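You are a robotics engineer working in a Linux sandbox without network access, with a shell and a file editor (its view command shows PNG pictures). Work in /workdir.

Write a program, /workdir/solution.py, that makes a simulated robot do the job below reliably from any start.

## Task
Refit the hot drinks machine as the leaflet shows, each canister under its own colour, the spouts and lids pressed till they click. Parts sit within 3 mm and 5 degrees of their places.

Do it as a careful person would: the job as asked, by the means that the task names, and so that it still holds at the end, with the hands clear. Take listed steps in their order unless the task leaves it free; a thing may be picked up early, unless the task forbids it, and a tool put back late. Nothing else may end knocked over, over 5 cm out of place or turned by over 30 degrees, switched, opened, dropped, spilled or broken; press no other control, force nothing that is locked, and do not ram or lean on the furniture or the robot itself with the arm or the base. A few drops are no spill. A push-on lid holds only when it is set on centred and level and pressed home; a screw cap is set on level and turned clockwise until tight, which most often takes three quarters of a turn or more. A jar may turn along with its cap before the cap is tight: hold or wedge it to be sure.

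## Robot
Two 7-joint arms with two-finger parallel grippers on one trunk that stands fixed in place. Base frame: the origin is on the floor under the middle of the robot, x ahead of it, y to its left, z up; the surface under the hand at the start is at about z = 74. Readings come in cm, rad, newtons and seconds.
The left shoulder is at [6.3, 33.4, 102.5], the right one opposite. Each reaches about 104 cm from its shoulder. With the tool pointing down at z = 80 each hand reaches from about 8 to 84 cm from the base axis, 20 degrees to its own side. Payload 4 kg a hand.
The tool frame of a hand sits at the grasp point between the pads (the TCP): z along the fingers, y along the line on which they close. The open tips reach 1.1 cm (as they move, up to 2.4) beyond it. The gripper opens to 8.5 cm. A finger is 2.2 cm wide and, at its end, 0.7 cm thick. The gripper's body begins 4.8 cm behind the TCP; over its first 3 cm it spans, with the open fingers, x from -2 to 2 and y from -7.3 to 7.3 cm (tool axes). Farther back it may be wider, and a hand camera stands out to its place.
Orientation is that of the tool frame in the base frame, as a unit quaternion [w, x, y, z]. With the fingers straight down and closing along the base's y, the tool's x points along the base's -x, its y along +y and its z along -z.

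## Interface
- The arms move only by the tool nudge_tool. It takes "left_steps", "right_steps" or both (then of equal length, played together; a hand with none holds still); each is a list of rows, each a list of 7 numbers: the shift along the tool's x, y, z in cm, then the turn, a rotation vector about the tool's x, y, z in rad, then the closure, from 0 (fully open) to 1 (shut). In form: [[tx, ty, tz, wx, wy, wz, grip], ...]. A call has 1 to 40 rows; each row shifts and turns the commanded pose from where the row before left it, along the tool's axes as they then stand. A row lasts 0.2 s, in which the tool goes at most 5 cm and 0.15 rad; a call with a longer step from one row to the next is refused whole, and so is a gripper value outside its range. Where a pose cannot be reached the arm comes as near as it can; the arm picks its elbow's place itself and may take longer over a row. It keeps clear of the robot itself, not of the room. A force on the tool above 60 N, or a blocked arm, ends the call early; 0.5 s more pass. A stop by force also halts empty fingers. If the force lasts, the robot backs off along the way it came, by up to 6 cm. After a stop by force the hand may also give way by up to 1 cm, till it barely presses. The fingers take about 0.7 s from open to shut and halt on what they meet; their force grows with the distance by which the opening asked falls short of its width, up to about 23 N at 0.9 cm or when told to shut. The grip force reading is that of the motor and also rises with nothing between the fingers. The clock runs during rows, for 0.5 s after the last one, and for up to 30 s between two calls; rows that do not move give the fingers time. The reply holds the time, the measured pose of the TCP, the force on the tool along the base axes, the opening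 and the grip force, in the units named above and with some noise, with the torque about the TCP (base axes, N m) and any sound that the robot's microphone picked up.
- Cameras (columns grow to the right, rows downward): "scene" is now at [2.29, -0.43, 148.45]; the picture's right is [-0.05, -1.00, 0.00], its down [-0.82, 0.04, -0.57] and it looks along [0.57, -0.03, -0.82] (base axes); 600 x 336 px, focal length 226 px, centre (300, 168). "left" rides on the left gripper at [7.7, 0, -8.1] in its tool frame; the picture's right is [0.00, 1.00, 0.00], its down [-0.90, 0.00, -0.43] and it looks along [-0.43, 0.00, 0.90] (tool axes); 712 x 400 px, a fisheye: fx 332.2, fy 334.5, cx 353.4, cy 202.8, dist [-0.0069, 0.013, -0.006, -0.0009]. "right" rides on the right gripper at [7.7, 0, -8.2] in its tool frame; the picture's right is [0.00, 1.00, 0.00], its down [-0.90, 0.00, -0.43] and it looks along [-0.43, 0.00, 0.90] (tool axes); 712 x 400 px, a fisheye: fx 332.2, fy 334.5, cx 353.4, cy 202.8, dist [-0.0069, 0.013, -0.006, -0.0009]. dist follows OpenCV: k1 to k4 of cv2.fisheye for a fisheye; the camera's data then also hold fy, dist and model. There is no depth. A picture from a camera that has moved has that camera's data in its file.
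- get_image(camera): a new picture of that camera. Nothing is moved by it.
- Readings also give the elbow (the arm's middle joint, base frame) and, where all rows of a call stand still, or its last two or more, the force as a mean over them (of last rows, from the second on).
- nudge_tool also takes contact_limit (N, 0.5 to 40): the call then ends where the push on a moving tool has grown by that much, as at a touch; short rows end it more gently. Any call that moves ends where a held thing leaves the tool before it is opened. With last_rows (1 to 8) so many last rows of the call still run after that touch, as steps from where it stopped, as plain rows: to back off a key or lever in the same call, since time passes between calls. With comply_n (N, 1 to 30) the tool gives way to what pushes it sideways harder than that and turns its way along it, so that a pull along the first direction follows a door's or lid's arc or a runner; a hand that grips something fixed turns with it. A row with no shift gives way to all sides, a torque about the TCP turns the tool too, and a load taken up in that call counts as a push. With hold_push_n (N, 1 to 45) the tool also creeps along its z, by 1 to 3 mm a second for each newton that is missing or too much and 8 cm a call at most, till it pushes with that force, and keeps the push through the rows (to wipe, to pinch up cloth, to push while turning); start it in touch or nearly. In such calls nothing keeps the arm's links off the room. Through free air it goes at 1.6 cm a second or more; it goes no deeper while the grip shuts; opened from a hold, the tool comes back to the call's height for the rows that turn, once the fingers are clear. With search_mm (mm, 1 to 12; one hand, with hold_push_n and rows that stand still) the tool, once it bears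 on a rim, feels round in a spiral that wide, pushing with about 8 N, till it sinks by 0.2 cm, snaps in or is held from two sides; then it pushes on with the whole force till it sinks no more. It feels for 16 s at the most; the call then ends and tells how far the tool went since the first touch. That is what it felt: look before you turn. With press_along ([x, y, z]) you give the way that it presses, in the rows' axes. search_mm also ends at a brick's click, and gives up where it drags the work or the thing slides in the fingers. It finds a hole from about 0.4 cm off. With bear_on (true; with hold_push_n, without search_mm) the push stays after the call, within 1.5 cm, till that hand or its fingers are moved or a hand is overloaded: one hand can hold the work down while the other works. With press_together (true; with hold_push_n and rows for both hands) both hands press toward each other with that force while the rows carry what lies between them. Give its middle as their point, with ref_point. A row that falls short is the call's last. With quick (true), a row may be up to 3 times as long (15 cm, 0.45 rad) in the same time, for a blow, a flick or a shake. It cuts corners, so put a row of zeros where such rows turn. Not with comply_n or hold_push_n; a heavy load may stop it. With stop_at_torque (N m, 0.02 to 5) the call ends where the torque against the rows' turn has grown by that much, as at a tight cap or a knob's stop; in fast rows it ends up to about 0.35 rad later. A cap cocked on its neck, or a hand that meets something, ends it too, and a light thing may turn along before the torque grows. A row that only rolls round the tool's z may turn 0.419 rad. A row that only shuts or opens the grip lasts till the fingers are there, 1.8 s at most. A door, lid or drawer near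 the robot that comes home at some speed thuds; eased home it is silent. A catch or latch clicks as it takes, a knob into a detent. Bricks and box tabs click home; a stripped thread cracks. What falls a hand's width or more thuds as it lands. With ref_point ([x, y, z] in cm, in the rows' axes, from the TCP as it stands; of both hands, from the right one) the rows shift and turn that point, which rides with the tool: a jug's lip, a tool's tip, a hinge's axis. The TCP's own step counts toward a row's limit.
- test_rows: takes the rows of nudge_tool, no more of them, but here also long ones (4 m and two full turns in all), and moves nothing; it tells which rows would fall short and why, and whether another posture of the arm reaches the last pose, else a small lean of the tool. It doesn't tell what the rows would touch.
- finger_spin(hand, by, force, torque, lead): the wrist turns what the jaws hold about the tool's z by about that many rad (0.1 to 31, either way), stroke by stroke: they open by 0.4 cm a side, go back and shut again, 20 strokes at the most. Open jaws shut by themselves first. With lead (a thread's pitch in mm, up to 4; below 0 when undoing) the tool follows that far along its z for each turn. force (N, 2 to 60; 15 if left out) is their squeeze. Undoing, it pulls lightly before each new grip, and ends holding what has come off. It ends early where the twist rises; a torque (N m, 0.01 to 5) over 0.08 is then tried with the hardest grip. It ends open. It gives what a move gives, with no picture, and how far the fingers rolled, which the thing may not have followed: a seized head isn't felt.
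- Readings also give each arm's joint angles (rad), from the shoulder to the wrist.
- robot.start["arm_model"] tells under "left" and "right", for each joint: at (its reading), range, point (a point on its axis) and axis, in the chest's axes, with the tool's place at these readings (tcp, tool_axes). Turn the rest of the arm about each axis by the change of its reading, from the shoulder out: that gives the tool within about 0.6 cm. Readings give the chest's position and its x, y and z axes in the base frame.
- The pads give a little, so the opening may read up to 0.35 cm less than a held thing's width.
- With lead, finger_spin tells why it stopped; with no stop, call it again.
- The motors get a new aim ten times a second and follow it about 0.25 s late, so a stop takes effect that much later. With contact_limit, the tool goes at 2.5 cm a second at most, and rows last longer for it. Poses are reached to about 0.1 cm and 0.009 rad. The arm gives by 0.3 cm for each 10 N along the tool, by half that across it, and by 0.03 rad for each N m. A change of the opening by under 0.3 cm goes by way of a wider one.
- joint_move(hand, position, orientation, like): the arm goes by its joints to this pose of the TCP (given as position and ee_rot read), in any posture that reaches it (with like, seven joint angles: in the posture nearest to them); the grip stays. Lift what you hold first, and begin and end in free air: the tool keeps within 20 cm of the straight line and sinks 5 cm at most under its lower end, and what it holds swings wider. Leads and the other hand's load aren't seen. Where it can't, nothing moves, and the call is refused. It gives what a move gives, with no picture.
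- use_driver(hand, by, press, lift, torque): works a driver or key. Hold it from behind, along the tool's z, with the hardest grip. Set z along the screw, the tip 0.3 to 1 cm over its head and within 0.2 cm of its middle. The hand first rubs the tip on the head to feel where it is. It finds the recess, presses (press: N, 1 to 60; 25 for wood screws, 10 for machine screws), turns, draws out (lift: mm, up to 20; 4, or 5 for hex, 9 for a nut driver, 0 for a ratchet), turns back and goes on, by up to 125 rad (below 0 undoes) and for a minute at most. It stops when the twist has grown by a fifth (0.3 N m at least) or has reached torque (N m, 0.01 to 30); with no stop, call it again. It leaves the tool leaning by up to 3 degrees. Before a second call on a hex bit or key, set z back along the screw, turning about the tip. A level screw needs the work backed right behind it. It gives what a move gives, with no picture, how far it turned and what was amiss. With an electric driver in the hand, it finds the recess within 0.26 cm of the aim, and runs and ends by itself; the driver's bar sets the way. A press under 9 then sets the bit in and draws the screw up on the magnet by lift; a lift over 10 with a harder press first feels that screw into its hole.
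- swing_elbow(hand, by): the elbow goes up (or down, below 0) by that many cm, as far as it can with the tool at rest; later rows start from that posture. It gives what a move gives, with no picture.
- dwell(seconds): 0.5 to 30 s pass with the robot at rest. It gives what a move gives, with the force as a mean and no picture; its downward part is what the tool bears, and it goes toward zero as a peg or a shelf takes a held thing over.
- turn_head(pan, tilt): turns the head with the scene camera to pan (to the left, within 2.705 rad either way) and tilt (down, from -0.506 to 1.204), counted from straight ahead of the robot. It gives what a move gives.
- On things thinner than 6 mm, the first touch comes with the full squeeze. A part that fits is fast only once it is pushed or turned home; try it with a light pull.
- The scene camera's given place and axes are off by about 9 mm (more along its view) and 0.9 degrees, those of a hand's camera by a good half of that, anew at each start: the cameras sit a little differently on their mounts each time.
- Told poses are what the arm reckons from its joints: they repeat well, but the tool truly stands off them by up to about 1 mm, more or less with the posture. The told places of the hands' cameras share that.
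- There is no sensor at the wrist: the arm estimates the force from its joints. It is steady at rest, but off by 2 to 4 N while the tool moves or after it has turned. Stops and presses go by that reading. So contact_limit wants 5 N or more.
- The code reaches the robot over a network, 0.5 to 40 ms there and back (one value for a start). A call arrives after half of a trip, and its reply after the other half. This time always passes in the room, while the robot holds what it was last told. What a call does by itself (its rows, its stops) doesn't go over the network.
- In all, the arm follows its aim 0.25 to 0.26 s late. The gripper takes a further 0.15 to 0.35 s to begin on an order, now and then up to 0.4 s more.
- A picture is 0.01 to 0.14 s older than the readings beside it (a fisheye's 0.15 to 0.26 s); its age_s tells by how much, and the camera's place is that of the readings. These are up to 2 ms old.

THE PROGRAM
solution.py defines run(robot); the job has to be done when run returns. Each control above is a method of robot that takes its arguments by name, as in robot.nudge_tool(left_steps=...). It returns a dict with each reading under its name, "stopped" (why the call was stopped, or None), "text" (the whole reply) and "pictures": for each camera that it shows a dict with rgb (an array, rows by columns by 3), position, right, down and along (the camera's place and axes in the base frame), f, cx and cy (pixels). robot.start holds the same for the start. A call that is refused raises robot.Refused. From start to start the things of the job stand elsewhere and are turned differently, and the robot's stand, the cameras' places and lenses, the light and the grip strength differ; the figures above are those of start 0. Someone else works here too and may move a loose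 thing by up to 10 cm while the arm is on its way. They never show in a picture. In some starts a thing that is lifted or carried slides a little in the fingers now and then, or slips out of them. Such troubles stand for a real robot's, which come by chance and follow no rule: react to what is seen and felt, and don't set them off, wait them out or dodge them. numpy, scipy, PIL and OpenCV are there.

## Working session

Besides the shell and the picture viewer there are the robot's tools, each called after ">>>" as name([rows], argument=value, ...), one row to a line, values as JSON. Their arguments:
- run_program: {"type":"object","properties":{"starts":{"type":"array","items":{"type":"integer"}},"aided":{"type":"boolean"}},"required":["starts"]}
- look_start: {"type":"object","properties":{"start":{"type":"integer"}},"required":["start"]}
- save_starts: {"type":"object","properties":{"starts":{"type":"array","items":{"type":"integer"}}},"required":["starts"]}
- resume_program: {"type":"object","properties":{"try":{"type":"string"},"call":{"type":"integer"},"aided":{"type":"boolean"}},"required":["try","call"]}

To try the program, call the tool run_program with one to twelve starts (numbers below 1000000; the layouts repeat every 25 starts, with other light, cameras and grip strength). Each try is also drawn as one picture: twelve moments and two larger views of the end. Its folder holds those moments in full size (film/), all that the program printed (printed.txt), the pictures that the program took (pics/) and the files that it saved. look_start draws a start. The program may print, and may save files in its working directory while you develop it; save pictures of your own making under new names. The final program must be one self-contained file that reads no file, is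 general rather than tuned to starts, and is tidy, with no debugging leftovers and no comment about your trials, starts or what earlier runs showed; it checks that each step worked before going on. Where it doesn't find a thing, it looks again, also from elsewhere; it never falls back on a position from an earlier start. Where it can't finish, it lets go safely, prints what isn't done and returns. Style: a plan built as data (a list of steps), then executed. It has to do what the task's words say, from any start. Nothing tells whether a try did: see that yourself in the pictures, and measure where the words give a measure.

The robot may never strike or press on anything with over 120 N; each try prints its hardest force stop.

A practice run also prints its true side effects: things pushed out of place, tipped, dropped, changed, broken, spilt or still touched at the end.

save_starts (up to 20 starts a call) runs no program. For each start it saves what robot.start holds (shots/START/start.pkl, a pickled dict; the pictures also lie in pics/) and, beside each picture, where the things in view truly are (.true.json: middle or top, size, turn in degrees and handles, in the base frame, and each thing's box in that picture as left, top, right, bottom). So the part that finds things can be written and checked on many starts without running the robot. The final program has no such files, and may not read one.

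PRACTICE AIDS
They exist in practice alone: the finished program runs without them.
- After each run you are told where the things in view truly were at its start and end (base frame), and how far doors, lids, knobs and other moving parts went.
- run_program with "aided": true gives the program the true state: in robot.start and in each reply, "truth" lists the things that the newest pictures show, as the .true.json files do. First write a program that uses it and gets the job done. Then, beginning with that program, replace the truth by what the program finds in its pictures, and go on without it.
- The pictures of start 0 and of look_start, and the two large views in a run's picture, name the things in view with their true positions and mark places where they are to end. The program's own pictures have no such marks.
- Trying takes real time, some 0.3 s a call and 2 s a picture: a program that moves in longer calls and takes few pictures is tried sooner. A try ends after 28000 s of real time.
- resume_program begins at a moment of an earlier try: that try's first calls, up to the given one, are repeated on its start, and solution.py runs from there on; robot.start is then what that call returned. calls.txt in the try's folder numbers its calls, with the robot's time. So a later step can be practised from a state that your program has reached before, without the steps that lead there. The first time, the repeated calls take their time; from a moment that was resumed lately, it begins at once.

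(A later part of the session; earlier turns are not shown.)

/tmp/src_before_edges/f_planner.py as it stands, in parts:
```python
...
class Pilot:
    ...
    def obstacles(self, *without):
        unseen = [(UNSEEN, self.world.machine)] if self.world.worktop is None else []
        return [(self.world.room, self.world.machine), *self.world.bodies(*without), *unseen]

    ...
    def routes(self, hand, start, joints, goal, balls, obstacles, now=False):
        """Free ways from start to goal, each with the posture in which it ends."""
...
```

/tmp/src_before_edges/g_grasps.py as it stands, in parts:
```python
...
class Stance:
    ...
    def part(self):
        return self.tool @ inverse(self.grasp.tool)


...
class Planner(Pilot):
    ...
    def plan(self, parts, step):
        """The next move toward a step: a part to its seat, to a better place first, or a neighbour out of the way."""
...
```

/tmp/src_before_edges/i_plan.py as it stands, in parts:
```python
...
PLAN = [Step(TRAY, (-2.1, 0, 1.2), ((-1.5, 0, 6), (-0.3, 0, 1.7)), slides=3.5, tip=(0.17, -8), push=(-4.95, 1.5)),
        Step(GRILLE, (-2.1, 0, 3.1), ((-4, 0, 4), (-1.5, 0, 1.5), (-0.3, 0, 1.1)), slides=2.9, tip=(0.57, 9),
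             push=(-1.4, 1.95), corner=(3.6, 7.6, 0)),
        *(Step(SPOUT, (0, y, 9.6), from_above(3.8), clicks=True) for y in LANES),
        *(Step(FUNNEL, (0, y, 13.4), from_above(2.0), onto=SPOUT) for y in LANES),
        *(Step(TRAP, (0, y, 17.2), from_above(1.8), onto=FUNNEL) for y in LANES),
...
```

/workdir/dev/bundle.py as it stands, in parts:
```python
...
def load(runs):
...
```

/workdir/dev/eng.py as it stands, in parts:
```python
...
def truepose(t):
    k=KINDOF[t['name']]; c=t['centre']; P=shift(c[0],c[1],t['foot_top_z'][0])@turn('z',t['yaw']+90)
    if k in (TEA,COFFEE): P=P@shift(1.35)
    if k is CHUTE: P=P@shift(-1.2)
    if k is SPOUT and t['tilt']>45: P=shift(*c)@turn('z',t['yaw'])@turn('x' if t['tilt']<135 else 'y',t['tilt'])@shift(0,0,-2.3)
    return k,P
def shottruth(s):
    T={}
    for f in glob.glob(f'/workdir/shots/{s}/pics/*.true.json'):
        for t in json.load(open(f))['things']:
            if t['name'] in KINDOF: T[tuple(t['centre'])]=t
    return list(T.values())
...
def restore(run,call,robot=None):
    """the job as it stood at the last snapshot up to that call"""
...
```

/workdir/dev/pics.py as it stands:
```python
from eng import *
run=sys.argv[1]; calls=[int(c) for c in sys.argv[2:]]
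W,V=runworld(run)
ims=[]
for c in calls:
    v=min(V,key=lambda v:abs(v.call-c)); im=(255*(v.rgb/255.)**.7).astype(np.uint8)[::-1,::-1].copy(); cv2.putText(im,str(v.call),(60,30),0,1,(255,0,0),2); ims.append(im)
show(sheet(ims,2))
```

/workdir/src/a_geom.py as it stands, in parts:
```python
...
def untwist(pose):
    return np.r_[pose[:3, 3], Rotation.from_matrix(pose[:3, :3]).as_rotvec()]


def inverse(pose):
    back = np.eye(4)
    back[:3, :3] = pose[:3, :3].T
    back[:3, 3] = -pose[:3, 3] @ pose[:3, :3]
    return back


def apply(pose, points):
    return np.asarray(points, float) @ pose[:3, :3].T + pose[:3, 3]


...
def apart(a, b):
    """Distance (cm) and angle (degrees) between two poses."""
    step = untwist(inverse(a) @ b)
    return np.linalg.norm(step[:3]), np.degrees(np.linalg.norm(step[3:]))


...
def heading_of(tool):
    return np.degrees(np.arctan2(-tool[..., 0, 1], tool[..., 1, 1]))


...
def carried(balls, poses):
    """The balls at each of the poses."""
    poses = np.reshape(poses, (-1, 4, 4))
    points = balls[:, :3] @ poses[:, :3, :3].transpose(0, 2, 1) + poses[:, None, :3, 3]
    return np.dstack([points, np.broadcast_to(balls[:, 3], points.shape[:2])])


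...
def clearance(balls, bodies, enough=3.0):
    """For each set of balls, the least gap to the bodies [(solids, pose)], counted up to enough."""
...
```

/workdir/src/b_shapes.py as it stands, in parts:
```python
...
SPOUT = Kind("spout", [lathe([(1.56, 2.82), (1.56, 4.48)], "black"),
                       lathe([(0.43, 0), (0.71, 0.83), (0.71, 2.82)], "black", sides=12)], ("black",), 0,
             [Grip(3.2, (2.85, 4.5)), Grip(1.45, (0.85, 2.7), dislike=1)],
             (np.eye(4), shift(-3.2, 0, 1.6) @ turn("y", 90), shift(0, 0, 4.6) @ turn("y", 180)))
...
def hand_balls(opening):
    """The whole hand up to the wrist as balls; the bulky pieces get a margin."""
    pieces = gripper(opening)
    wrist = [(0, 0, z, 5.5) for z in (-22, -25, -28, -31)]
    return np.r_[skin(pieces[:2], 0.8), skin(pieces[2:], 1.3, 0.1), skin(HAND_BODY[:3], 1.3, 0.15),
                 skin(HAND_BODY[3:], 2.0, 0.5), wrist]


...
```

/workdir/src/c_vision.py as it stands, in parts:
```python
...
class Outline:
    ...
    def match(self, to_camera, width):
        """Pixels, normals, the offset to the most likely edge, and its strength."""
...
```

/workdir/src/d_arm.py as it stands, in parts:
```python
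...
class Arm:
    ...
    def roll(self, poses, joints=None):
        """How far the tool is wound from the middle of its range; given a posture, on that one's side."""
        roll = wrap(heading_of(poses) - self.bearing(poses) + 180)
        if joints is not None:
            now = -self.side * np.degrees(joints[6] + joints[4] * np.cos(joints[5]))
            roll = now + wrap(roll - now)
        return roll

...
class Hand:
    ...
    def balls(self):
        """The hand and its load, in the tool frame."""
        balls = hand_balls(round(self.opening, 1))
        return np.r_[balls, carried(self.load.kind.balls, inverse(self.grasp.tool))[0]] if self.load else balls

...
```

```bash
cd /workdir; cat > /tmp/q4.py <<'EOF'
import pickle,glob,collections,numpy as np
log=pickle.load(open(f'/workdir/runs/014_start32/log.pkl','rb'))[1]
for i in (148,149,150): 
    r=log[i-1][2]; print(i,[l for l in r['text'].split('\n') if 'left' not in l and 'chest' not in l and 'elbow' not in l]); print(np.round(log[i-1][1]['right_steps'],3)[:3])
import re
C=collections.Counter()
for f in sorted(glob.glob('/workdir/runs/01[2-4]*/log.pkl')):
    log=pickle.load(open(f,'rb'))[1]
    for i,(n,k,r) in enumerate(log):
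        if isinstance(r,dict) and n=='nudge_tool':
            for l in r['text'].split('\n'):
                if not re.match(r'(time_s|left_|right_|chest|head|heard)',l) and 'changed by as much' not in l: C[re.sub(r'[\d.]+','N',l)[:230]]+=1
for k,v in C.most_common(): print(v,k)
EOF
dev/py /tmp/q4.py
```

```text
148 ['time_s: 348.5', 'right_position: [36.51, 34.64, 81.66]', 'right_ee_rot: [0.121, -0.003, 0.992, -0.025]', 'right_force: [0.2, 0.1, -0.1]', 'right_mean force: [-0.12, 0.42, -0.34]', 'right_ft_torque: [-0.06, 0.11, 0.03]', 'right_grip_width: 0.99', 'right_grip_force: 28.0', 'right_joint angles: [1.246, 1.429, -0.12, 0.04, 0.367, 1.639, 1.918]', "right joints allow a turn about the tool's z of: [0.0, 0.0]"]
[[-0.039 -0.016  0.115  0.013  0.002 -0.004  1.   ]
 [-0.04  -0.014  0.115  0.013  0.002 -0.004  1.   ]
 [-0.04  -0.013  0.115  0.013  0.002 -0.004  1.   ]]
149 ['time_s: 349.2', 'right_position: [36.51, 34.63, 81.63]', 'right_ee_rot: [0.12, -0.003, 0.992, -0.025]', 'right_force: [0.2, -0.3, -1.7]', 'right_ft_torque: [0.07, -0.02, 0.01]', 'right_grip_width: 0.99', 'right_grip_force: 27.4', 'right_joint angles: [1.244, 1.435, -0.12, 0.028, 0.365, 1.646, 1.922]', 'right hand out of reach, approached as far as the arm can: row 1 (row 1: joint 4 at its end (1 is at the shoulder); short by 0.3 cm and 0.0 rad)', "right joints allow a turn about the tool's z of: [4.887, -1.047]"]
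[[-0.001  0.1   -0.005  0.     0.     0.     1.   ]
 [-0.001  0.1   -0.005  0.     0.     0.     1.   ]
 [-0.001  0.1   -0.005  0.     0.     0.     1.   ]]
150 ['time_s: 351.4', 'right_position: [36.53, 34.6, 81.47]', 'right_ee_rot: [0.124, 0.001, 0.992, -0.004]', 'right_force: [-1.2, 1.2, 3.7]', 'right_mean force: [-1.04, 1.24, 3.64]', 'right_ft_torque: [-0.51, -0.38, -0.21]', 'right_grip_width: 0.99', 'right_grip_force: 27.3', 'right_joint angles: [1.227, 1.285, -0.105, 0.382, 0.344, 1.412, 1.845]', "right joints allow a turn about the tool's z of: [5.061, -1.222]"]
[[ 0.001  0.001  0.05  -0.008 -0.     0.002  1.   ]
 [ 0.001  0.001  0.05  -0.008 -0.     0.002  1.   ]
 [ 0.001  0.     0.05  -0.008 -0.     0.002  1.   ]]
1159 left joints allow a turn about the tool's z of: [N, -N]
1039 right joints allow a turn about the tool's z of: [N, -N]
8 stopped in row N (right hand): it sank and bears again, or is held from two sides; the commanded pose is now the measured one
8 left joints allow a turn about the tool's z of: [N, N]
7 right joints allow a turn about the tool's z of: [N, N]
4 the left tool went since the first touch: [-N, N, -N]
4 stopped in row N (left hand): it sank and bears again, or is held from two sides; the commanded pose is now the measured one
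3 the right tool went since the first touch: [-N, -N, -N]
3 the right tool went since the first touch: [N, N, -N]
2 the right tool went since the first touch: [N, -N, -N]
2 the right tool went since the first touch: [-N, N, -N]
2 right hand out of reach, approached as far as the arm can: row N (row N: joint N at its end (N is at the shoulder); short by N cm and N rad)
1 the left tool went since the first touch: [-N, -N, -N]
1 the right tool went since the first touch: [-N, -N, N]
1 the left tool went since the first touch: [N, N, -N]
1 stopped in row N (right hand): the held thing left the tool; the commanded pose is now the measured one
```

```bash
cd /workdir; sed -n '/ #127 /,/ #192/p' runs/014_start29/notes.txt | grep -v "register\|posture" | cut -c1-170 | head -50; echo; sed -n '/ #27[0-9] move tea/,/ #322/p' runs/014_start29/notes.txt | grep -v "register\|posture"| cut -c1-170; grep "found" runs/014_start29/notes.txt
```

```text
 274 #127 inspect spout 34 level 0.83 [-0.06 -0.    0.    0.    0.    0.  ] free 0.82 [-0.07  0.01  0.03  0.    0.01 -0.  ] ERR -0.10 0.03 0.04 yaw 0 tilt 0
 274 #127 move spout right True 1.8 -14/7 15/7 3.2 5.2 5.2
 283 #130 travel left 15 [0.1  0.36] None
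 293 #134 travel right 21 [0.09 0.14] None
 293 #135 observe spout 0.45 42 [ 0.01  0.05 -0.02  0.    0.    0.  ] ERR -0.01 0.13 0.01 yaw 0 tilt 4
 293 #135 moved? spout 0.45 42 [ 75.1 -11.4  74.5] False
 293 #135 TROUBLE the spout has been moved
 301 #137 travel right 21 [0.06 0.23] None
 307 #140 travel left 15 [0.09 0.31] None
 316 #143 travel left 37 [0.22 0.41] None
 326 #147 travel left 15 [0.08 0.31] None
 330 #150 travel left 15 [0.06 0.57] None
 338 #154 travel left 7 [0.13 0.32] None
 343 #157 travel left 19 [0.11 0.3 ] None
 350 #160 travel left 10 [0.07 0.32] None
 354 #164 travel left 4 [0.11 0.57] None
 363 #167 travel left 14 [0.29 0.3 ] None
 368 #169 travel right 16 [0.08 0.3 ] None
 374 #173 travel right 15 [0.07 0.38] None
 374 #174 found spout [ 75.28 -11.51  74.33] 0 1.0 0.73 100
 374 #174 move spout right True 1.8 -14/7 15/7 3.2 5.2 5.2
 385 #176 travel right 16 [0.05 0.17] None
 385 #177 observe spout 0.6 42 [ 0.03  0.06 -0.04  0.    0.    0.  ] ERR 0.21 0.04 -0.20 yaw 0 tilt 4
 389 #179 close 0.61 45 [-0.11  0.09  0.25  0.    0.    0.  ] ERR 0.09 0.13 0.04 yaw 0 tilt 4
 391 #180 grip right spout 3.18 [ 0.6 -0.7  0.3]
 391 #181 held 0.39 45 [ 0.03 -0.04  0.   -0.    0.    0.  ] ERR 0.33 -0.00 -0.20 yaw 0 tilt 4
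 398 #184 travel right 12 [0.07 0.3 ] None
 398 #185 load spout 39 firm 0.45 [-0.   -0.01 -0.    0.   -0.   -0.  ] loose 0.67 [ 0.1   0.01 -0.26  0.02  0.   -0.01] ERR 0.07 0.06 -0.04 yaw 0 tilt 4
 401 #187 load spout 43 firm 0.67 [-0.   -0.01 -0.    0.   -0.   -0.  ] loose 0.77 [ 0.21 -0.   -0.13  0.   -0.05 -0.  ] ERR -0.10 0.03 0.04 yaw 0 tilt 3
 401 #187 aim [ 0.46  0.12 -0.28] [0.32 2.73]
 403 #189 load spout 43 firm 0.73 [ 0.    0.01 -0.   -0.    0.    0.  ] loose 0.73 [ 0.03  0.02 -0.04  0.    0.01  0.  ] ERR -0.02 0.04 0.01 yaw 0 tilt 0
 403 #189 aim [ 0.44  0.12 -0.29] [0.02 0.2 ]
 408 #190 touch [ 0.   -0.03  0.06] [-0.1  1.4  0.5] True
 411 #191 press [ 0.01 -0.04  0.06] [-4.3  0.5 12.1] True
 415 #194 inspect spout 34 level 0.83 [-0.03  0.01  0.    0.    0.    0.  ] free 0.82 [-0.04  0.01  0.06  0.   -0.01 -0.  ] ERR -0.05 0.04 0.04 yaw 0 tilt 0
 415 #194 move funnel left True 1.2 119/-8 165/-8 5.65 7.7 7.7
 424 #196 travel right 22 [0.08 0.38] None
 435 #200 travel left 39 [0.11 0.18] None
 435 #201 observe funnel 0.9 108 [-0.04 -0.11  0.    0.    0.    0.  ] ERR -0.04 -0.09 0.04 yaw 0 tilt 0
 439 #203 close 0.82 110 [ 0.01 -0.02  0.    0.    0.    0.  ] ERR -0.04 -0.11 0.04 yaw 0 tilt 0
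 441 #204 grip left funnel 5.56 [0.9 1.4 1.4]
 441 #205 held 0.79 106 [-0.04  0.13  0.   -0.    0.   -0.  ] ERR -0.03 -0.09 0.04 yaw 0 tilt 0
 451 #209 travel left 13 [0.18 0.32] None
 451 #210 load funnel 105 firm 0.77 [-0.04 -0.01 -0.03 -0.   -0.01  0.  ] loose 0.78 [-0.04 -0.01 -0.04 -0.01 -0.01  0.  ] ERR -0.09 0.04 -0.03 yaw 0 tilt 0
 451 #210 base spout 0.69 22 [-0.    0.01  0.  ] ERR -0.10 0.04 0.04 yaw 0 tilt 0
 454 #212 load funnel 104 firm 0.77 [-0.01  0.01 -0.   -0.   -0.   -0.  ] loose 0.78 [-0.03  0.01  0.02 -0.01 -0.01 -0.  ] ERR -0.05 -0.01 -0.01 yaw 0 tilt 0
 454 #212 base spout 0.35 4 [ 0. -0.  0.] ERR -0.10 0.04 0.04 yaw 0 tilt 0
 454 #212 aim [-0.08  0.05  0.08] [0.05 0.22]
 457 #213 touch [ 0.02 -0.03  0.01] [2.7 1.  0.6] False
 461 #216 inspect funnel 108 level 0.67 [-0.07 -0.04  0.    0.    0.    0.  ] free 0.73 [-0.42  0.07  0.07  0.02  0.08  0.  ] ERR -0.10 -0.00 0.04 yaw 0 tilt 0

 580 #276 move tea canister left False 4.6 179/-24 -149/-24 0.2 2.2 2.2
 617 #279 travel left 29 [0.17 0.34] None
 617 #280 observe tea canister 0.8 110 [ 0.16  0.07  0.   -0.   -0.   -3.14] ERR -0.08 -2.81 0.09 yaw 180 tilt 0
 617 #280 TROUBLE the tea canister has been moved
 617 #280 move tea canister left False 4.5 179/-24 90/-24 0.2 2.2 2.2
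 648 #283 travel left 1 [0.03 0.32] None
 648 #284 observe tea canister 0.8 110 [-0.01 -0.05  0.    0.    0.   -0.  ] ERR -0.02 -2.82 0.09 yaw 180 tilt 0
 652 #286 close 0.74 119 [ 0.02  0.04  0.    0.    0.   -0.  ] ERR -0.07 -2.80 0.09 yaw 179 tilt 0
 653 #287 grip left tea canister 0.24 [-1.3  1.6 -0.1]
 653 #288 held 0.68 118 [ 0.02 -0.06  0.    0.    0.   -0.  ] ERR -0.06 -2.66 0.09 yaw 179 tilt 0
 664 #291 travel left 24 [0.2  0.36] None
 664 #292 load tea canister 149 firm 0.81 [ 0.01  0.05 -0.   -0.    0.01 -0.02] loose 0.86 [ 0.16  0.04 -0.13  0.01  0.   -0.01] ERR -2.74 -0.10 0.12 yaw -179 tilt 1
 673 #297 observe tea canister 0.81 105 [-0.17  0.33  0.    0.    0.   -0.01] ERR -2.82 0.16 0.09 yaw -180 tilt 0
 673 #297 move tea canister left True 1.5 0/16 0/16 5.6 7.6 7.6
 680 #300 travel left 18 [0.04 0.26] None
 680 #301 observe tea canister 0.79 191 [ 0.09 -0.12  0.   -0.   -0.   -3.14] ERR -0.03 0.01 0.09 yaw 1 tilt 0
 680 #301 TROUBLE the tea canister has been moved
 680 #301 move tea canister left True 1.8 0/-15 -179/-15 5.6 7.6 7.6
 685 #304 travel left 5 [0.02 0.21] None
 685 #305 observe tea canister 0.73 86 [ 0.05 -0.02  0.    0.    0.   -0.01] ERR -0.08 0.03 0.09 yaw 0 tilt 0
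 690 #307 close 0.76 113 [-0.17  0.07  0.    0.    0.    0.01] ERR 0.09 -0.04 0.09 yaw 1 tilt 0
 691 #308 grip left tea canister 5.6 [-0.1  0.2 -1.9]
 691 #309 held 0.76 115 [-0.02 -0.07  0.   -0.    0.    0.01] ERR -0.10 -0.03 0.09 yaw 1 tilt 0
 702 #312 travel left 28 [0.18 0.43] None
 702 #313 load tea canister 111 firm 0.62 [-0.02  0.06 -0.02 -0.01 -0.02  0.  ] loose 0.81 [ 0.1   0.06 -0.05 -0.02 -0.05 -0.01] ERR 0.09 -0.08 0.13 yaw 1 tilt 0
 702 #313 slid
 708 #316 travel left 1 [0.02 0.15] None
 708 #317 load tea canister 110 firm 0.79 [-0.03  0.04  0.01 -0.    0.   -0.  ] loose 0.88 [-0.14  0.1  -0.17  0.02  0.05  0.01] ERR 0.05 0.03 0.23 yaw 1 tilt 3
 710 #319 load tea canister 111 firm 0.85 [-0.03 -0.02 -0.01  0.    0.    0.  ] loose 0.86 [-0.05 -0.02  0.    0.    0.    0.  ] ERR 0.12 -0.02 0.18 yaw -0 tilt 0
 710 #319 aim [ 0.16  0.03 -0.07] [0.04 0.2 ]
 714 #320 touch [ 0.07 -0.05  0.16] [ 0.8  1.2 -5.4] False
 718 #323 inspect tea canister 86 level 0.81 [ 0.02 -0.15  0.    0.    0.   -0.  ] free 0.87 [-0.23 -0.13 -0.09  0.    0.03 -0.  ] ERR -0.02 -0.10 0.09 yaw -0 tilt 0
 718 #323 move coffee canister left True 2.5 -111/16 0/16 5.6 7.6 7.6
 729 #325 travel left 15 [0.03 0.23] None
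 729 #326 observe coffee canister 0.87 217 [0.01 0.15 0.   0.   0.   0.01] ERR 0.04 -0.06 0.09 yaw 1 tilt 0
 733 #328 close 0.87 205 [ 0.06 -0.06  0.    0.    0.   -0.01] ERR -0.03 -0.09 0.09 yaw 0 tilt 0
 735 #329 grip left coffee canister 5.6 [-1.3  0.2 -0.1]
 735 #330 held 0.86 205 [ 0.05 -0.02  0.    0.   -0.   -0.01] ERR 0.00 -0.10 -0.01 yaw 1 tilt 0
 750 #334 travel left 35 [0.06 0.32] None
 750 #335 load coffee canister 200 firm 0.82 [ 0.04 -0.05 -0.04 -0.    0.02  0.  ] loose 0.86 [ 0.11 -0.05 -0.11  0.    0.01  0.  ] ERR 0.02 0.08 0.09 yaw 0 tilt 0
 753 #337 load coffee canister 204 firm 0.89 [ 0.03 -0.02 -0.04 -0.    0.   -0.  ] loose 0.91 [ 0.09 -0.02 -0.08  0.   -0.01  0.  ] ERR -0.04 -0.02 0.12 yaw 0 tilt 1
 753 #337 aim [ 0.04  0.03 -0.05] [0.04 0.07]
 756 #338 touch [-0.02 -0.    0.12] [ 0.1 -1.4 -4.2] False
 759 #341 inspect coffee canister 217 level 0.84 [-0.07 -0.01  0.    0.    0.   -0.  ] free 0.87 [-0.08  0.01  0.06  0.   -0.   -0.  ] ERR -0.10 0.04 0.09 yaw -0 tilt 0
 759 #341 move chute left True 1.4 105/0 0/0 3.4 5.4 5.4
 774 #345 travel left 20 [0.15 0.21] None
 774 #346 observe chute 0.91 67 [-0.   -0.01  0.    0.    0.   -0.  ] ERR -0.12 0.05 0.04 yaw -0 tilt 0
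 778 #348 close 0.86 71 [-0.05  0.    0.    0.    0.    0.  ] ERR -0.11 0.00 0.04 yaw -0 tilt 0
 780 #349 grip left chute 3.39 [-0.2  0.2  1.2]
 780 #350 held 0.76 68 [ 0.03  0.04  0.    0.    0.   -0.  ] ERR -0.06 0.07 0.04 yaw 1 tilt 0
 789 #353 travel left 21 [0.17 0.46] None
 789 #354 load chute 69 firm 0.73 [ 0.01 -0.15 -0.    0.    0.    0.01] loose 0.78 [ 0.18 -0.12 -0.07  0.01 -0.02  0.03] ERR 0.12 0.06 -0.03 yaw -1 tilt 0
 789 #354 base steam trap 0.85 43 [0.02 0.02 0.  ] ERR 0.05 0.03 0.04 yaw 0 tilt 0
 792 #356 load chute 71 firm 0.73 [ 0.01 -0.01 -0.    0.    0.   -0.  ] loose 0.79 [ 0.07 -0.02 -0.02 -0.   -0.01 -0.01] ERR -0.00 0.07 0.02 yaw -1 tilt 0
 792 #356 base steam trap 0.85 39 [-0.01 -0.01  0.  ] ERR 0.04 0.02 0.04 yaw 0 tilt 0
 792 #356 aim [-0.03 -0.    0.06] [0.06 0.07]
 796 #357 touch [ 0.07 -0.08  0.  ] [ 0.7 -1.2  0.7] False
 799 #360 inspect chute 67 level 0.83 [-0.07 -0.08  0.    0.    0.   -0.  ] free 0.83 [-0.09 -0.09  0.06 -0.    0.   -0.  ] ERR -0.11 0.06 0.04 yaw -1 tilt 0
 799 #360 move chute left True 3.9 -163/-8 0/-8 3.4 5.4 5.4
 812 #362 travel left 30 [0.06 0.23] None
 812 #363 observe chute 0.87 67 [-0.04  0.05  0.    0.    0.   -0.  ] ERR -0.15 -0.04 0.04 yaw 1 tilt 0
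 816 #365 close 0.88 65 [-0.   -0.01  0.    0.    0.   -0.  ] ERR -0.15 -0.03 0.04 yaw 1 tilt 0
 817 #366 grip left chute 3.39 [ 0.5 -1.8  0.8]
 817 #367 held 0.76 65 [ 0.02  0.04  0.   -0.    0.   -0.  ] ERR -0.16 -0.08 0.04 yaw 1 tilt 0
 830 #371 travel left 30 [0.18 0.35] None
 830 #372 load chute 65 firm 0.64 [ 0.01 -0.09  0.01 -0.    0.01  0.01] loose 0.70 [ 0.2  -0.05 -0.09 -0.01  0.01  0.02] ERR 0.20 0.00 0.05 yaw -0 tilt 0
 830 #372 base steam trap 0.82 40 [0.02 0.01 0.  ] ERR -0.00 -0.00 0.04 yaw 0 tilt 0
 833 #374 load chute 65 firm 0.59 [ 0.01  0.02  0.01  0.    0.   -0.  ] loose 0.71 [ 0.18  0.04 -0.01 -0.   -0.    0.  ] ERR 0.03 0.08 0.10 yaw -0 tilt 0
 833 #374 base steam trap 0.84 32 [0. 0. 0.] ERR 0.00 -0.00 0.04 yaw 0 tilt 0
 833 #374 aim [ 0.24 -0.07 -0.04] [0.17 0.31]
 837 #375 touch [0.08 0.05 0.13] [-0.2  2.   3.8] False
 841 #378 inspect chute 67 level 0.85 [ 0.09 -0.02  0.    0.    0.    0.  ] free 0.81 [ 0.11 -0.01  0.1   0.   -0.02 -0.  ] ERR -0.04 0.01 0.04 yaw -1 tilt 0
 841 #378 move lid left True 2.5 37/-15 -179/-15 1.4 3.4 3.4
 848 #381 travel left 13 [0.19 0.26] None
 848 #382 observe lid 0.9 52 [ 0.09  0.05  0.    0.    0.   -0.01] ERR -0.03 -0.04 0.09 yaw -0 tilt 0
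 852 #384 close 0.86 37 [-0.04  0.01  0.    0.    0.    0.  ] ERR -0.07 -0.05 0.09 yaw -0 tilt 0
 853 #385 grip left lid 1.4 [ 0.4 -1.7  0.1]
 853 #386 held 0.85 49 [-0.04  0.04  0.    0.    0.   -0.  ] ERR -0.08 -0.03 -0.01 yaw -0 tilt 0
 865 #390 travel left 23 [0.2  0.35] None
 865 #391 load lid 39 firm 0.55 [-0.    0.07 -0.   -0.   -0.    0.  ] loose 0.82 [-0.14  0.07 -0.08 -0.01 -0.   -0.01] ERR -0.04 -0.10 0.09 yaw 0 tilt 0
 865 #391 base tea canister 0.0 0 [0. 0. 0.] 
 867 #393 load lid 31 firm 0.82 [-0.01  0.02 -0.   -0.   -0.   -0.  ] loose 0.83 [-0.    0.02 -0.01 -0.   -0.01 -0.  ] ERR -0.04 -0.09 0.08 yaw -0 tilt 1
 867 #393 base tea canister 0.0 0 [0. 0. 0.] 
 867 #393 aim [ 0.17 -0.08 -0.04] [0.08 0.26]
 871 #394 touch [-0.04 -0.02  0.08] [0.5 0.  2.5] True
 874 #395 press [-0.02  0.02  0.06] [-1.6 -0.4 11.6] True
 878 #398 inspect lid 50 level 0.84 [-0.04 -0.09  0.    0.    0.    0.  ] free 0.85 [-0.03 -0.11  0.1  -0.01 -0.    0.  ] ERR -0.03 -0.05 -0.01 yaw 0 tilt 0
 878 #398 move lid left True 2.7 -7/31 0/31 1.4 3.4 3.4
 890 #401 travel left 38 [0.09 0.33] None
 890 #402 observe lid 0.91 74 [-0.   -0.06  0.    0.    0.    0.  ] ERR -0.09 -0.03 0.09 yaw 0 tilt 0
 894 #404 close 0.86 47 [ 0. -0.  0.  0.  0. -0.] ERR -0.09 -0.02 0.09 yaw 0 tilt 0
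 895 #405 grip left lid 1.4 [-1.1  1.2  1. ]
 895 #406 held 0.76 57 [-0.01 -0.11  0.   -0.   -0.    0.  ] ERR -0.11 -0.03 0.09 yaw 0 tilt 0
 904 #409 travel left 16 [0.2  0.26] None
 904 #410 load lid 56 firm 0.65 [-0.02 -0.    0.01  0.    0.    0.  ] loose 0.67 [-0.07 -0.    0.09  0.   -0.   -0.  ] ERR -0.18 0.01 0.08 yaw -0 tilt 0
 904 #410 base coffee canister 0.79 69 [-0.03  0.01  0.  ] ERR -0.13 0.05 0.09 yaw -0 tilt 0
 907 #412 load lid 56 firm 0.69 [ 0.   -0.    0.01  0.   -0.    0.  ] loose 0.70 [-0.02 -0.    0.06  0.   -0.   -0.  ] ERR -0.10 0.00 0.03 yaw -0 tilt 0
 907 #412 base coffee canister 0.9 82 [0. 0. 0.] ERR -0.13 0.05 0.09 yaw -0 tilt 0
 907 #412 aim [-0.09  0.06  0.06] [0.05 0.18]
 910 #413 touch [ 0.01 -0.01  0.03] [-1.6  1.7  0. ] True
 913 #414 press [0.   0.01 0.01] [-0.6 -0.8 11.8] True
 917 #417 inspect lid 63 level 0.77 [ 0.07  0.03  0.    0.    0.   -0.  ] free 0.78 [ 0.05  0.03 -0.   -0.    0.01 -0.01] ERR 0.10 -0.02 -0.01 yaw -0 tilt 0
 922 #419 travel left 17 [0.21 0.21] None
  66 #39 found chute [60.9  42.4  74.04] 106 1.0 0.94 663
  66 #39 found spout [56.24 -9.22 74.06] 0 1.0 0.93 449
  66 #39 found lid [57.9  32.12 74.04] 172 1.0 0.93 696
  66 #39 found drip tray [ 47.44 -10.49  74.04] 1 1.0 0.87 1597
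  66 #39 found steam trap [57.29 -1.78 74.04] 0 1.0 0.85 631
  66 #39 found lid [49.03 42.67 74.04] 37 1.0 0.84 701
  66 #39 found grille [49.98 15.69 74.04] 174 1.0 0.84 979
  66 #39 found steam trap [ 60.21 -17.87  74.04] 0 1.0 0.83 703
  66 #39 found coffee canister [69.61 35.74 74.04] -112 1.0 0.82 1628
  66 #39 found funnel [64.81  0.65 74.04] 0 1.0 0.82 774
  66 #39 found tea canister [86.06 34.9  74.04] -90 1.0 0.81 1322
  66 #39 found spout holder [75.47 -8.77 74.04] 15 1.0 0.77 619
  66 #39 found spout [ 75.08 -11.43  74.52] 0 1.0 0.77 324
  66 #39 found funnel [63.99 -9.89 74.04] 0 1.0 0.75 936
  66 #39 found chute [78.65 49.04 74.04] -163 1.0 0.87 367
 374 #174 found spout [ 75.28 -11.51  74.33] 0 1.0 0.73 100
```

```bash
cd /workdir; sed -n '/ #129 /,/ #192/p' runs/014_start43/notes.txt | grep -v "register" | cut -c1-170 | head -50; dev/py pics.py 014_start29 135 137 139 278 280 301
```

```text
 282 #129 inspect spout 34 level 0.76 [-0.04  0.02  0.    0.    0.    0.  ] free 0.78 [-0.08  0.05 -0.03  0.01  0.01  0.  ] ERR -0.16 0.06 0.05 yaw 0 tilt 0
 282 #129 move spout right False 7.0 -105/-45 120/45 1.45 2.5 3.4
 282 #129 posture [ 0.532  0.611  0.646  1.393 -0.375  1.265  0.14 ] [ 0.159  0.56   0.001  1.375 -0.007  1.209 -0.155]
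 297 #132 travel left 14 [0.09 0.12] None
 299 #133 posture [-0.194  0.279  1.063  1.478 -0.236  1.524  2.269] [-0.978  0.197  0.     1.454  0.008  1.491  1.997]
 308 #136 travel right 24 [0.23 0.25] None
 308 #137 observe spout 0.81 42 [ 0.02 -0.09 -0.05  0.    0.    0.  ] ERR 0.02 0.07 0.06 yaw 0 tilt 180
 312 #139 close 0.77 25 [-0.04 -0.12 -0.17  0.    0.    0.  ] ERR 0.07 -0.05 0.23 yaw 0 tilt 180
 314 #140 grip right spout 1.52 [-0.1 -0.4  0.8]
 314 #141 held 0.67 17 [ 0.08  0.01  0.    0.   -0.    0.  ] ERR 0.01 -0.01 0.06 yaw 0 tilt 180
 317 #142 TROUBLE no free way for the right hand
 320 #144 load spout 18 firm 0.68 [ 0.01 -0.    0.   -0.    0.    0.  ] loose 0.78 [ 0.2   0.01 -0.15 -0.   -0.01 -0.01] ERR 0.03 -0.06 0.33 yaw 0 tilt 180
 320 #146 load spout 19 firm 0.76 [ 0.  0. -0. -0. -0. -0.] loose 0.78 [ 0.04  0.01 -0.06 -0.    0.   -0.  ] ERR 0.03 -0.06 0.33 yaw 0 tilt 180
 322 #148 load spout 18 firm 0.78 [ 0. -0. -0. -0. -0. -0.] loose 0.78 [ 0.05  0.   -0.08 -0.    0.01 -0.  ] ERR 0.03 -0.06 0.33 yaw 0 tilt 180
 332 #151 travel right 44 [0.22 0.34] None
 341 #156 observe spout 0.84 41 [-0.03 -0.38  0.01 -0.    0.    0.  ] ERR -0.15 -0.30 0.08 yaw 0 tilt 90
 341 #156 move spout right False 0.6 -119/0 -59/0 3.2 5.2 5.2
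 356 #159 travel right 36 [0.05 0.27] None
 356 #160 observe spout 0.88 51 [-0.1   0.03  0.46 -0.    0.    0.  ] ERR 0.05 0.11 0.19 yaw 0 tilt 90
 360 #162 close 0.9 45 [-0.07  0.01  0.05  0.    0.   -0.  ] ERR 0.08 0.16 0.26 yaw 0 tilt 90
 361 #163 grip right spout 3.15 [ 0.3 -0.8  0.4]
 361 #164 held 0.83 38 [ 0.07  0.02  0.   -0.    0.    0.  ] ERR 0.14 0.14 0.19 yaw 0 tilt 90
 369 #167 travel right 16 [0.11 0.41] None
 369 #168 load spout 38 firm 0.86 [-0.02  0.01 -0.02  0.   -0.01 -0.  ] loose 0.87 [-0.01  0.02 -0.05  0.   -0.01 -0.  ] ERR -0.01 0.12 0.21 yaw 0 tilt 90
 378 #173 observe spout 0.04 43 [-0.06 -0.06 -0.01  0.    0.    0.  ] ERR 1.30 -1.71 0.74 yaw 0 tilt 90
 378 #173 found spout [44.13 -2.87 75.84] 120 0.0 0.9 51
 378 #173 moved? spout 0.04 43 [44.4 -2.8 74.1] True
 378 #173 move spout right True 4.5 120/-51 0/38 3.2 5.2 5.2
 390 #175 travel right 32 [0.04 0.38] None
 390 #176 observe spout 0.9 48 [-0.05 -0.03  0.03  0.    0.   -0.  ] ERR -0.01 0.16 0.29 yaw 0 tilt 90
 394 #178 close 0.89 51 [-0.06 -0.    0.04 -0.    0.    0.  ] ERR -0.04 0.19 0.35 yaw 0 tilt 90
 396 #179 grip right spout 3.2 [-1.2  0.8 -0.3]
 396 #180 held 0.79 51 [-0.07 -0.09  0.   -0.    0.   -0.  ] ERR -0.01 0.15 0.29 yaw 0 tilt 90
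 399 #181 posture [ 1.482  1.145  0.653  1.23   0.187  1.37  -2.155] [ 1.202  1.073  0.054  1.213  0.641  1.513 -2.477]
 413 #185 travel right 50 [0.13 0.4 ] None
 413 #186 load spout 50 firm 0.81 [-0.01  0.03 -0.01 -0.   -0.    0.  ] loose 0.84 [ 0.01  0.03 -0.03 -0.   -0.02  0.  ] ERR -0.30 0.06 0.14 yaw 0 tilt 1
 416 #188 load spout 51 firm 0.66 [ 0.01  0.01  0.    0.    0.   -0.  ] loose 0.67 [-0.03  0.01  0.1  -0.    0.02 -0.  ] ERR -0.38 0.04 0.07 yaw 0 tilt 0
 416 #188 aim [ 0.08 -0.01  0.07] [0.03 0.04]
 421 #189 touch [-0.22 -0.02  0.08] [-1.5 -1.1  1.4] True
 424 #190 press [-0.23 -0.03  0.07] [-0.6  0.4  1.3] True
 427 #193 inspect spout 34 level 0.84 [-0.02 -0.    0.    0.    0.    0.  ] free 0.87 [-0.01 -0.03  0.05 -0.01 -0.02  0.  ] ERR -0.11 0.04 0.05 yaw 0 tilt 0
 427 #193 move funnel left True 0.9 89/16 15/16 5.65 7.7 7.7
 427 #193 posture [ 0.745  0.808 -0.635  1.346  1.222  1.155  1.403] [1.115 0.714 0.067 1.361 0.727 0.858 1.644]
 444 #196 travel right 22 [0.51 0.38] None
 445 #197 posture [-0.581  0.204  0.515  1.475 -0.099  1.489 -0.038] [-0.984  0.196  0.     1.464  0.002  1.48  -0.149]
 454 #200 travel left 27 [0.1  0.41] None
 454 #201 observe funnel 0.89 111 [-0.04  0.02  0.    0.    0.    0.  ] ERR -0.08 0.09 0.05 yaw 0 tilt 0
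 458 #203 close 0.88 110 [0.01 0.   0.   0.   0.   0.  ] ERR -0.07 0.09 0.05 yaw 0 tilt 0
 460 #204 grip left funnel 5.63 [-0.4  0.3  0.2]
 460 #205 held 0.88 109 [ 0.01  0.05 -0.    0.    0.    0.  ] ERR -0.13 0.10 0.05 yaw 0 tilt 0
```

View /tmp/v.png

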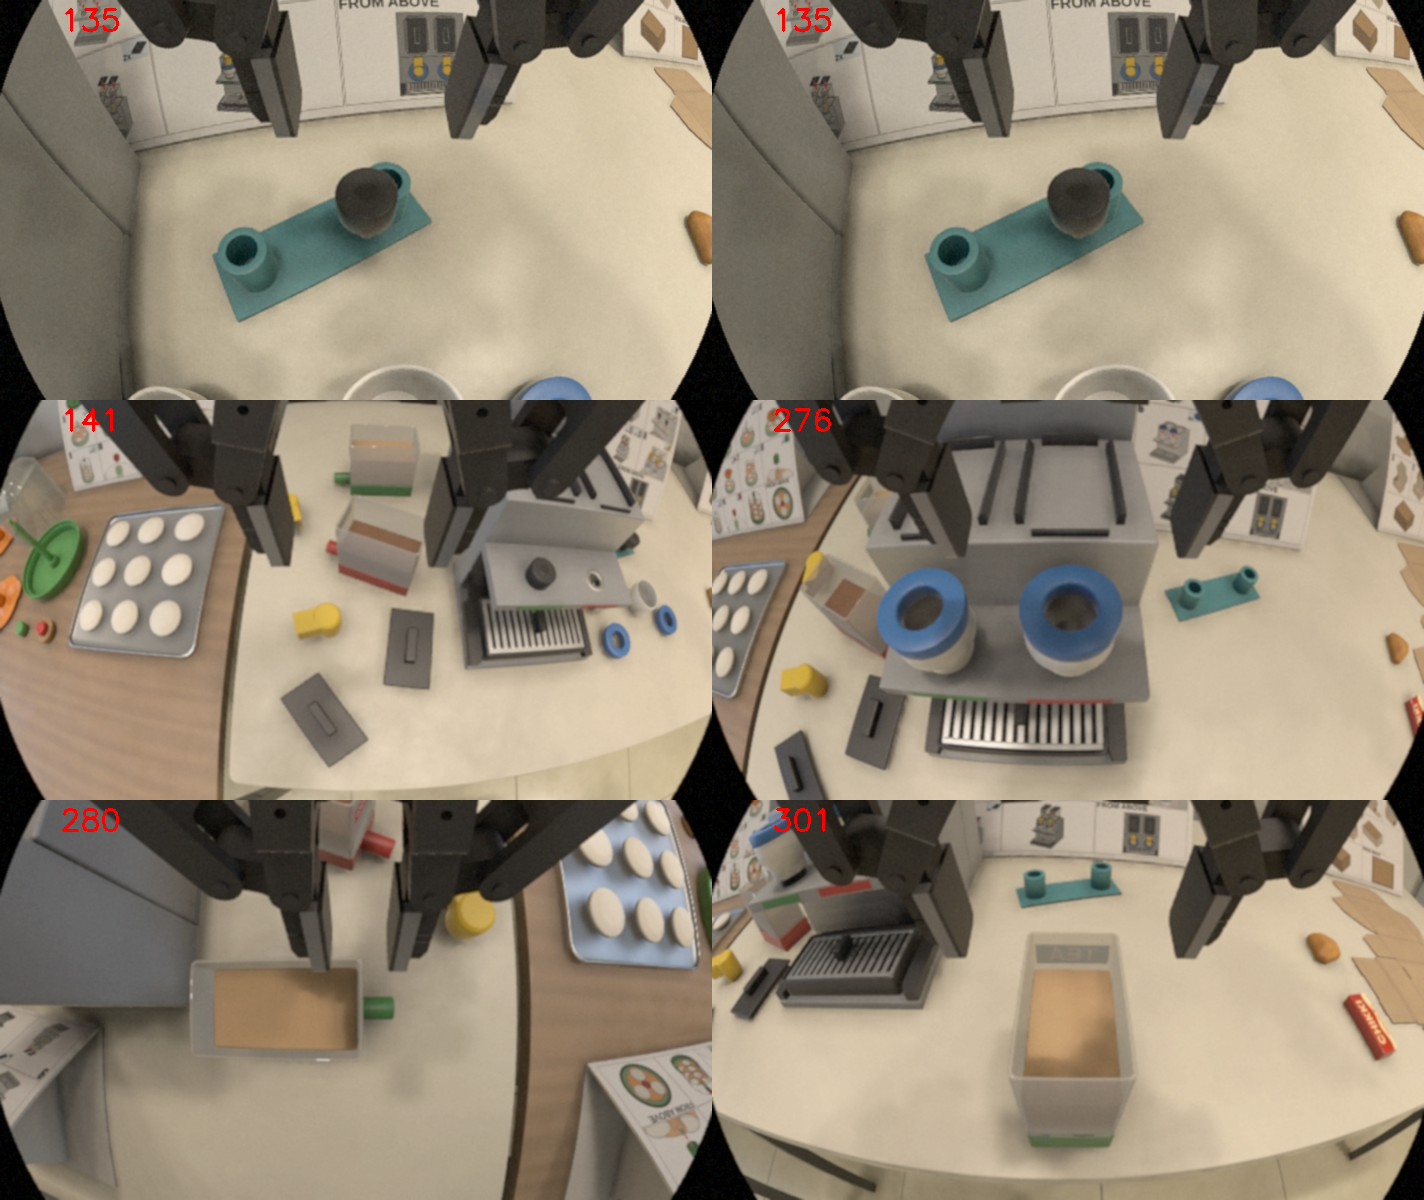

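```bash
cd /workdir; ls shots | tr '\n' ' '; cat > /tmp/q5.py <<'EOF'
from eng import *
import os
for s in sorted(map(int,os.listdir('/workdir/shots'))):
    T=shottruth(s); H=[t for t in T if t['name']=='spout holder']
    print(s,[(t['foot_top_z'],t['tilt'],np.round(apply(inverse(truepose(H[0])[1]),t['centre'])[:2],1).tolist() if H else None) for t in T if t['name']=='whipper spout' and (t['tilt'] or t['foot_top_z'][0]!=74)], [(t['name'],t['foot_top_z'],t['tilt']) for t in T if t['name']!='whipper spout' and (t['tilt'] or t['foot_top_z'][0]!=74)])
EOF
dev/py /tmp/q5.py
```

```text
0 1 10 11 12 13 14 15 16 17 18 19 2 20 21 22 23 24 3 4 5 6 7 8 9 0 [] []
1 [] []
2 [] []
3 [] []
4 [([74.4, 79.3], 4, None)] []
5 [([74.6, 79.2], 0, [0.0, -4.5])] []
6 [] []
7 [] []
8 [([73.3, 77.8], 90, None)] []
9 [([74.4, 79.0], 0, None)] []
10 [] []
11 [] []
12 [] []
13 [([74.6, 79.2], 0, None)] []
14 [([74.4, 79.0], 0, None)] []
15 [] []
16 [] []
17 [([73.3, 77.8], 90, None)] []
18 [([74.0, 78.6], 180, None)] []
19 [] []
20 [] []
21 [] []
22 [([73.5, 77.7], 90, None)] []
23 [] []
24 [] []
```

```bash
cd /workdir; cat > /tmp/q6.py <<'EOF'
from eng import *
J=restore('014_start43',129); P=J.planner; W=J.world
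step=PLAN[3]; parts=[p for p in W.parts if p.kind is SPOUT and p.step is None]
t=__import__('time').time(); m=P.plan(parts,step); print(__import__('time').time()-t, m.cost, m.pick.hand.name, m.pick.joints, m.place.joints, m.place.part[:3,3], m.pick.part[:3,3])
J2=restore('014_start43',142); h=J2.hands[1]; print(h.joints, apart(h.pose,m.pick.way[0]))
goal=m.place.way[0]@inverse(m.place.grasp.tool)@h.grasp.tool
P2=J2.planner
for name,st,q in (('actual',h.pose,h.joints),('planned',m.pick.way[0],m.pick.joints)):
    R=list(itertools.islice(P2.routes(h,st,q,goal,h.balls(),P2.obstacles(),now=True),3)); print(name,[(len(p),np.round(e,2)) for p,e in R], h.arm.roll(st,q), h.arm.roll(goal), heading_of(st), heading_of(goal))
EOF
dev/py /tmp/q6.py
```

```text
8.778392314910889 7.021117203451212 right [ 0.252  1.248 -0.074  0.622 -0.741  0.969  1.386] [ 0.092  0.941 -0.059  1.427 -0.714  1.229 -0.773] [50.372 -6.75  75.652] [79.348  8.36  78.604]
[ 0.169  1.279 -0.415  0.604 -0.356  0.918  1.262] (np.float64(0.12082729203313412), np.float64(0.25281764438482474))
actual [] 59.18934944283915 -67.42119332962352 -104.82593959578024 120.16293624007187
planned [] 58.94792753932302 -67.42119332962352 -105.00000000000001 120.16293624007187
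```

```bash
cd /workdir; cat >> /tmp/q6.py <<'EOF'
K=SPOUT
for name,g,gr in (('actual',goal,h.grasp),('planned',m.place.way[0],m.place.grasp)):
  for now in (True,False):
    for st,q in ((h.pose,h.joints),(m.pick.way[0],m.pick.joints)):
        balls=np.r_[hand_balls(1.5), carried(K.balls, inverse(gr.tool))[0]]
        R=list(itertools.islice(P2.routes(h,st,q,g,balls,P2.obstacles(),now=now),3)); print(name,now,[(len(p),np.round(e,2)) for p,e in R],clearance(carried(balls,[st,g]),P2.obstacles()))
print(np.round(untwist(inverse(m.pick.grasp.tool)@h.grasp.tool),2), m.place.grasp is m.pick.grasp)
EOF
dev/py /tmp/q6.py
```

```text
8.681936502456665 7.021117203451212 right [ 0.252  1.248 -0.074  0.622 -0.741  0.969  1.386] [ 0.092  0.941 -0.059  1.427 -0.714  1.229 -0.773] [50.372 -6.75  75.652] [79.348  8.36  78.604]
[ 0.169  1.279 -0.415  0.604 -0.356  0.918  1.262] (np.float64(0.12082729203313412), np.float64(0.25281764438482474))
actual [] 59.18934944283915 -67.42119332962352 -104.82593959578024 120.16293624007187
planned [] 58.94792753932302 -67.42119332962352 -105.00000000000001 120.16293624007187
actual True [] [0.386 3.   ]
actual True [] [0.282 3.   ]
actual False [] [0.386 3.   ]
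actual False [] [0.282 3.   ]
planned True [] [0.306 3.   ]
planned True [(34, array([ 0.38,  0.98,  0.47,  1.44, -1.05,  1.48, -0.56])), (34, array([ 0.38,  0.98,  0.47,  1.44, -1.05,  1.48, -0.56])), (34, array([ 0.45,  1.  ,  0.6 ,  1.44, -1.12,  1.55, -0.53]))] [0.199 3.   ]
planned False [] [0.306 3.   ]
planned False [(34, array([ 0.38,  0.98,  0.47,  1.44, -1.05,  1.48, -0.56])), (34, array([ 0.38,  0.98,  0.47,  1.44, -1.05,  1.48, -0.56])), (34, array([ 0.45,  1.  ,  0.6 ,  1.44, -1.12,  1.55, -0.53]))] [0.199 3.   ]
[ 0.17 -0.    0.03  0.   -0.   -0.  ] True
```

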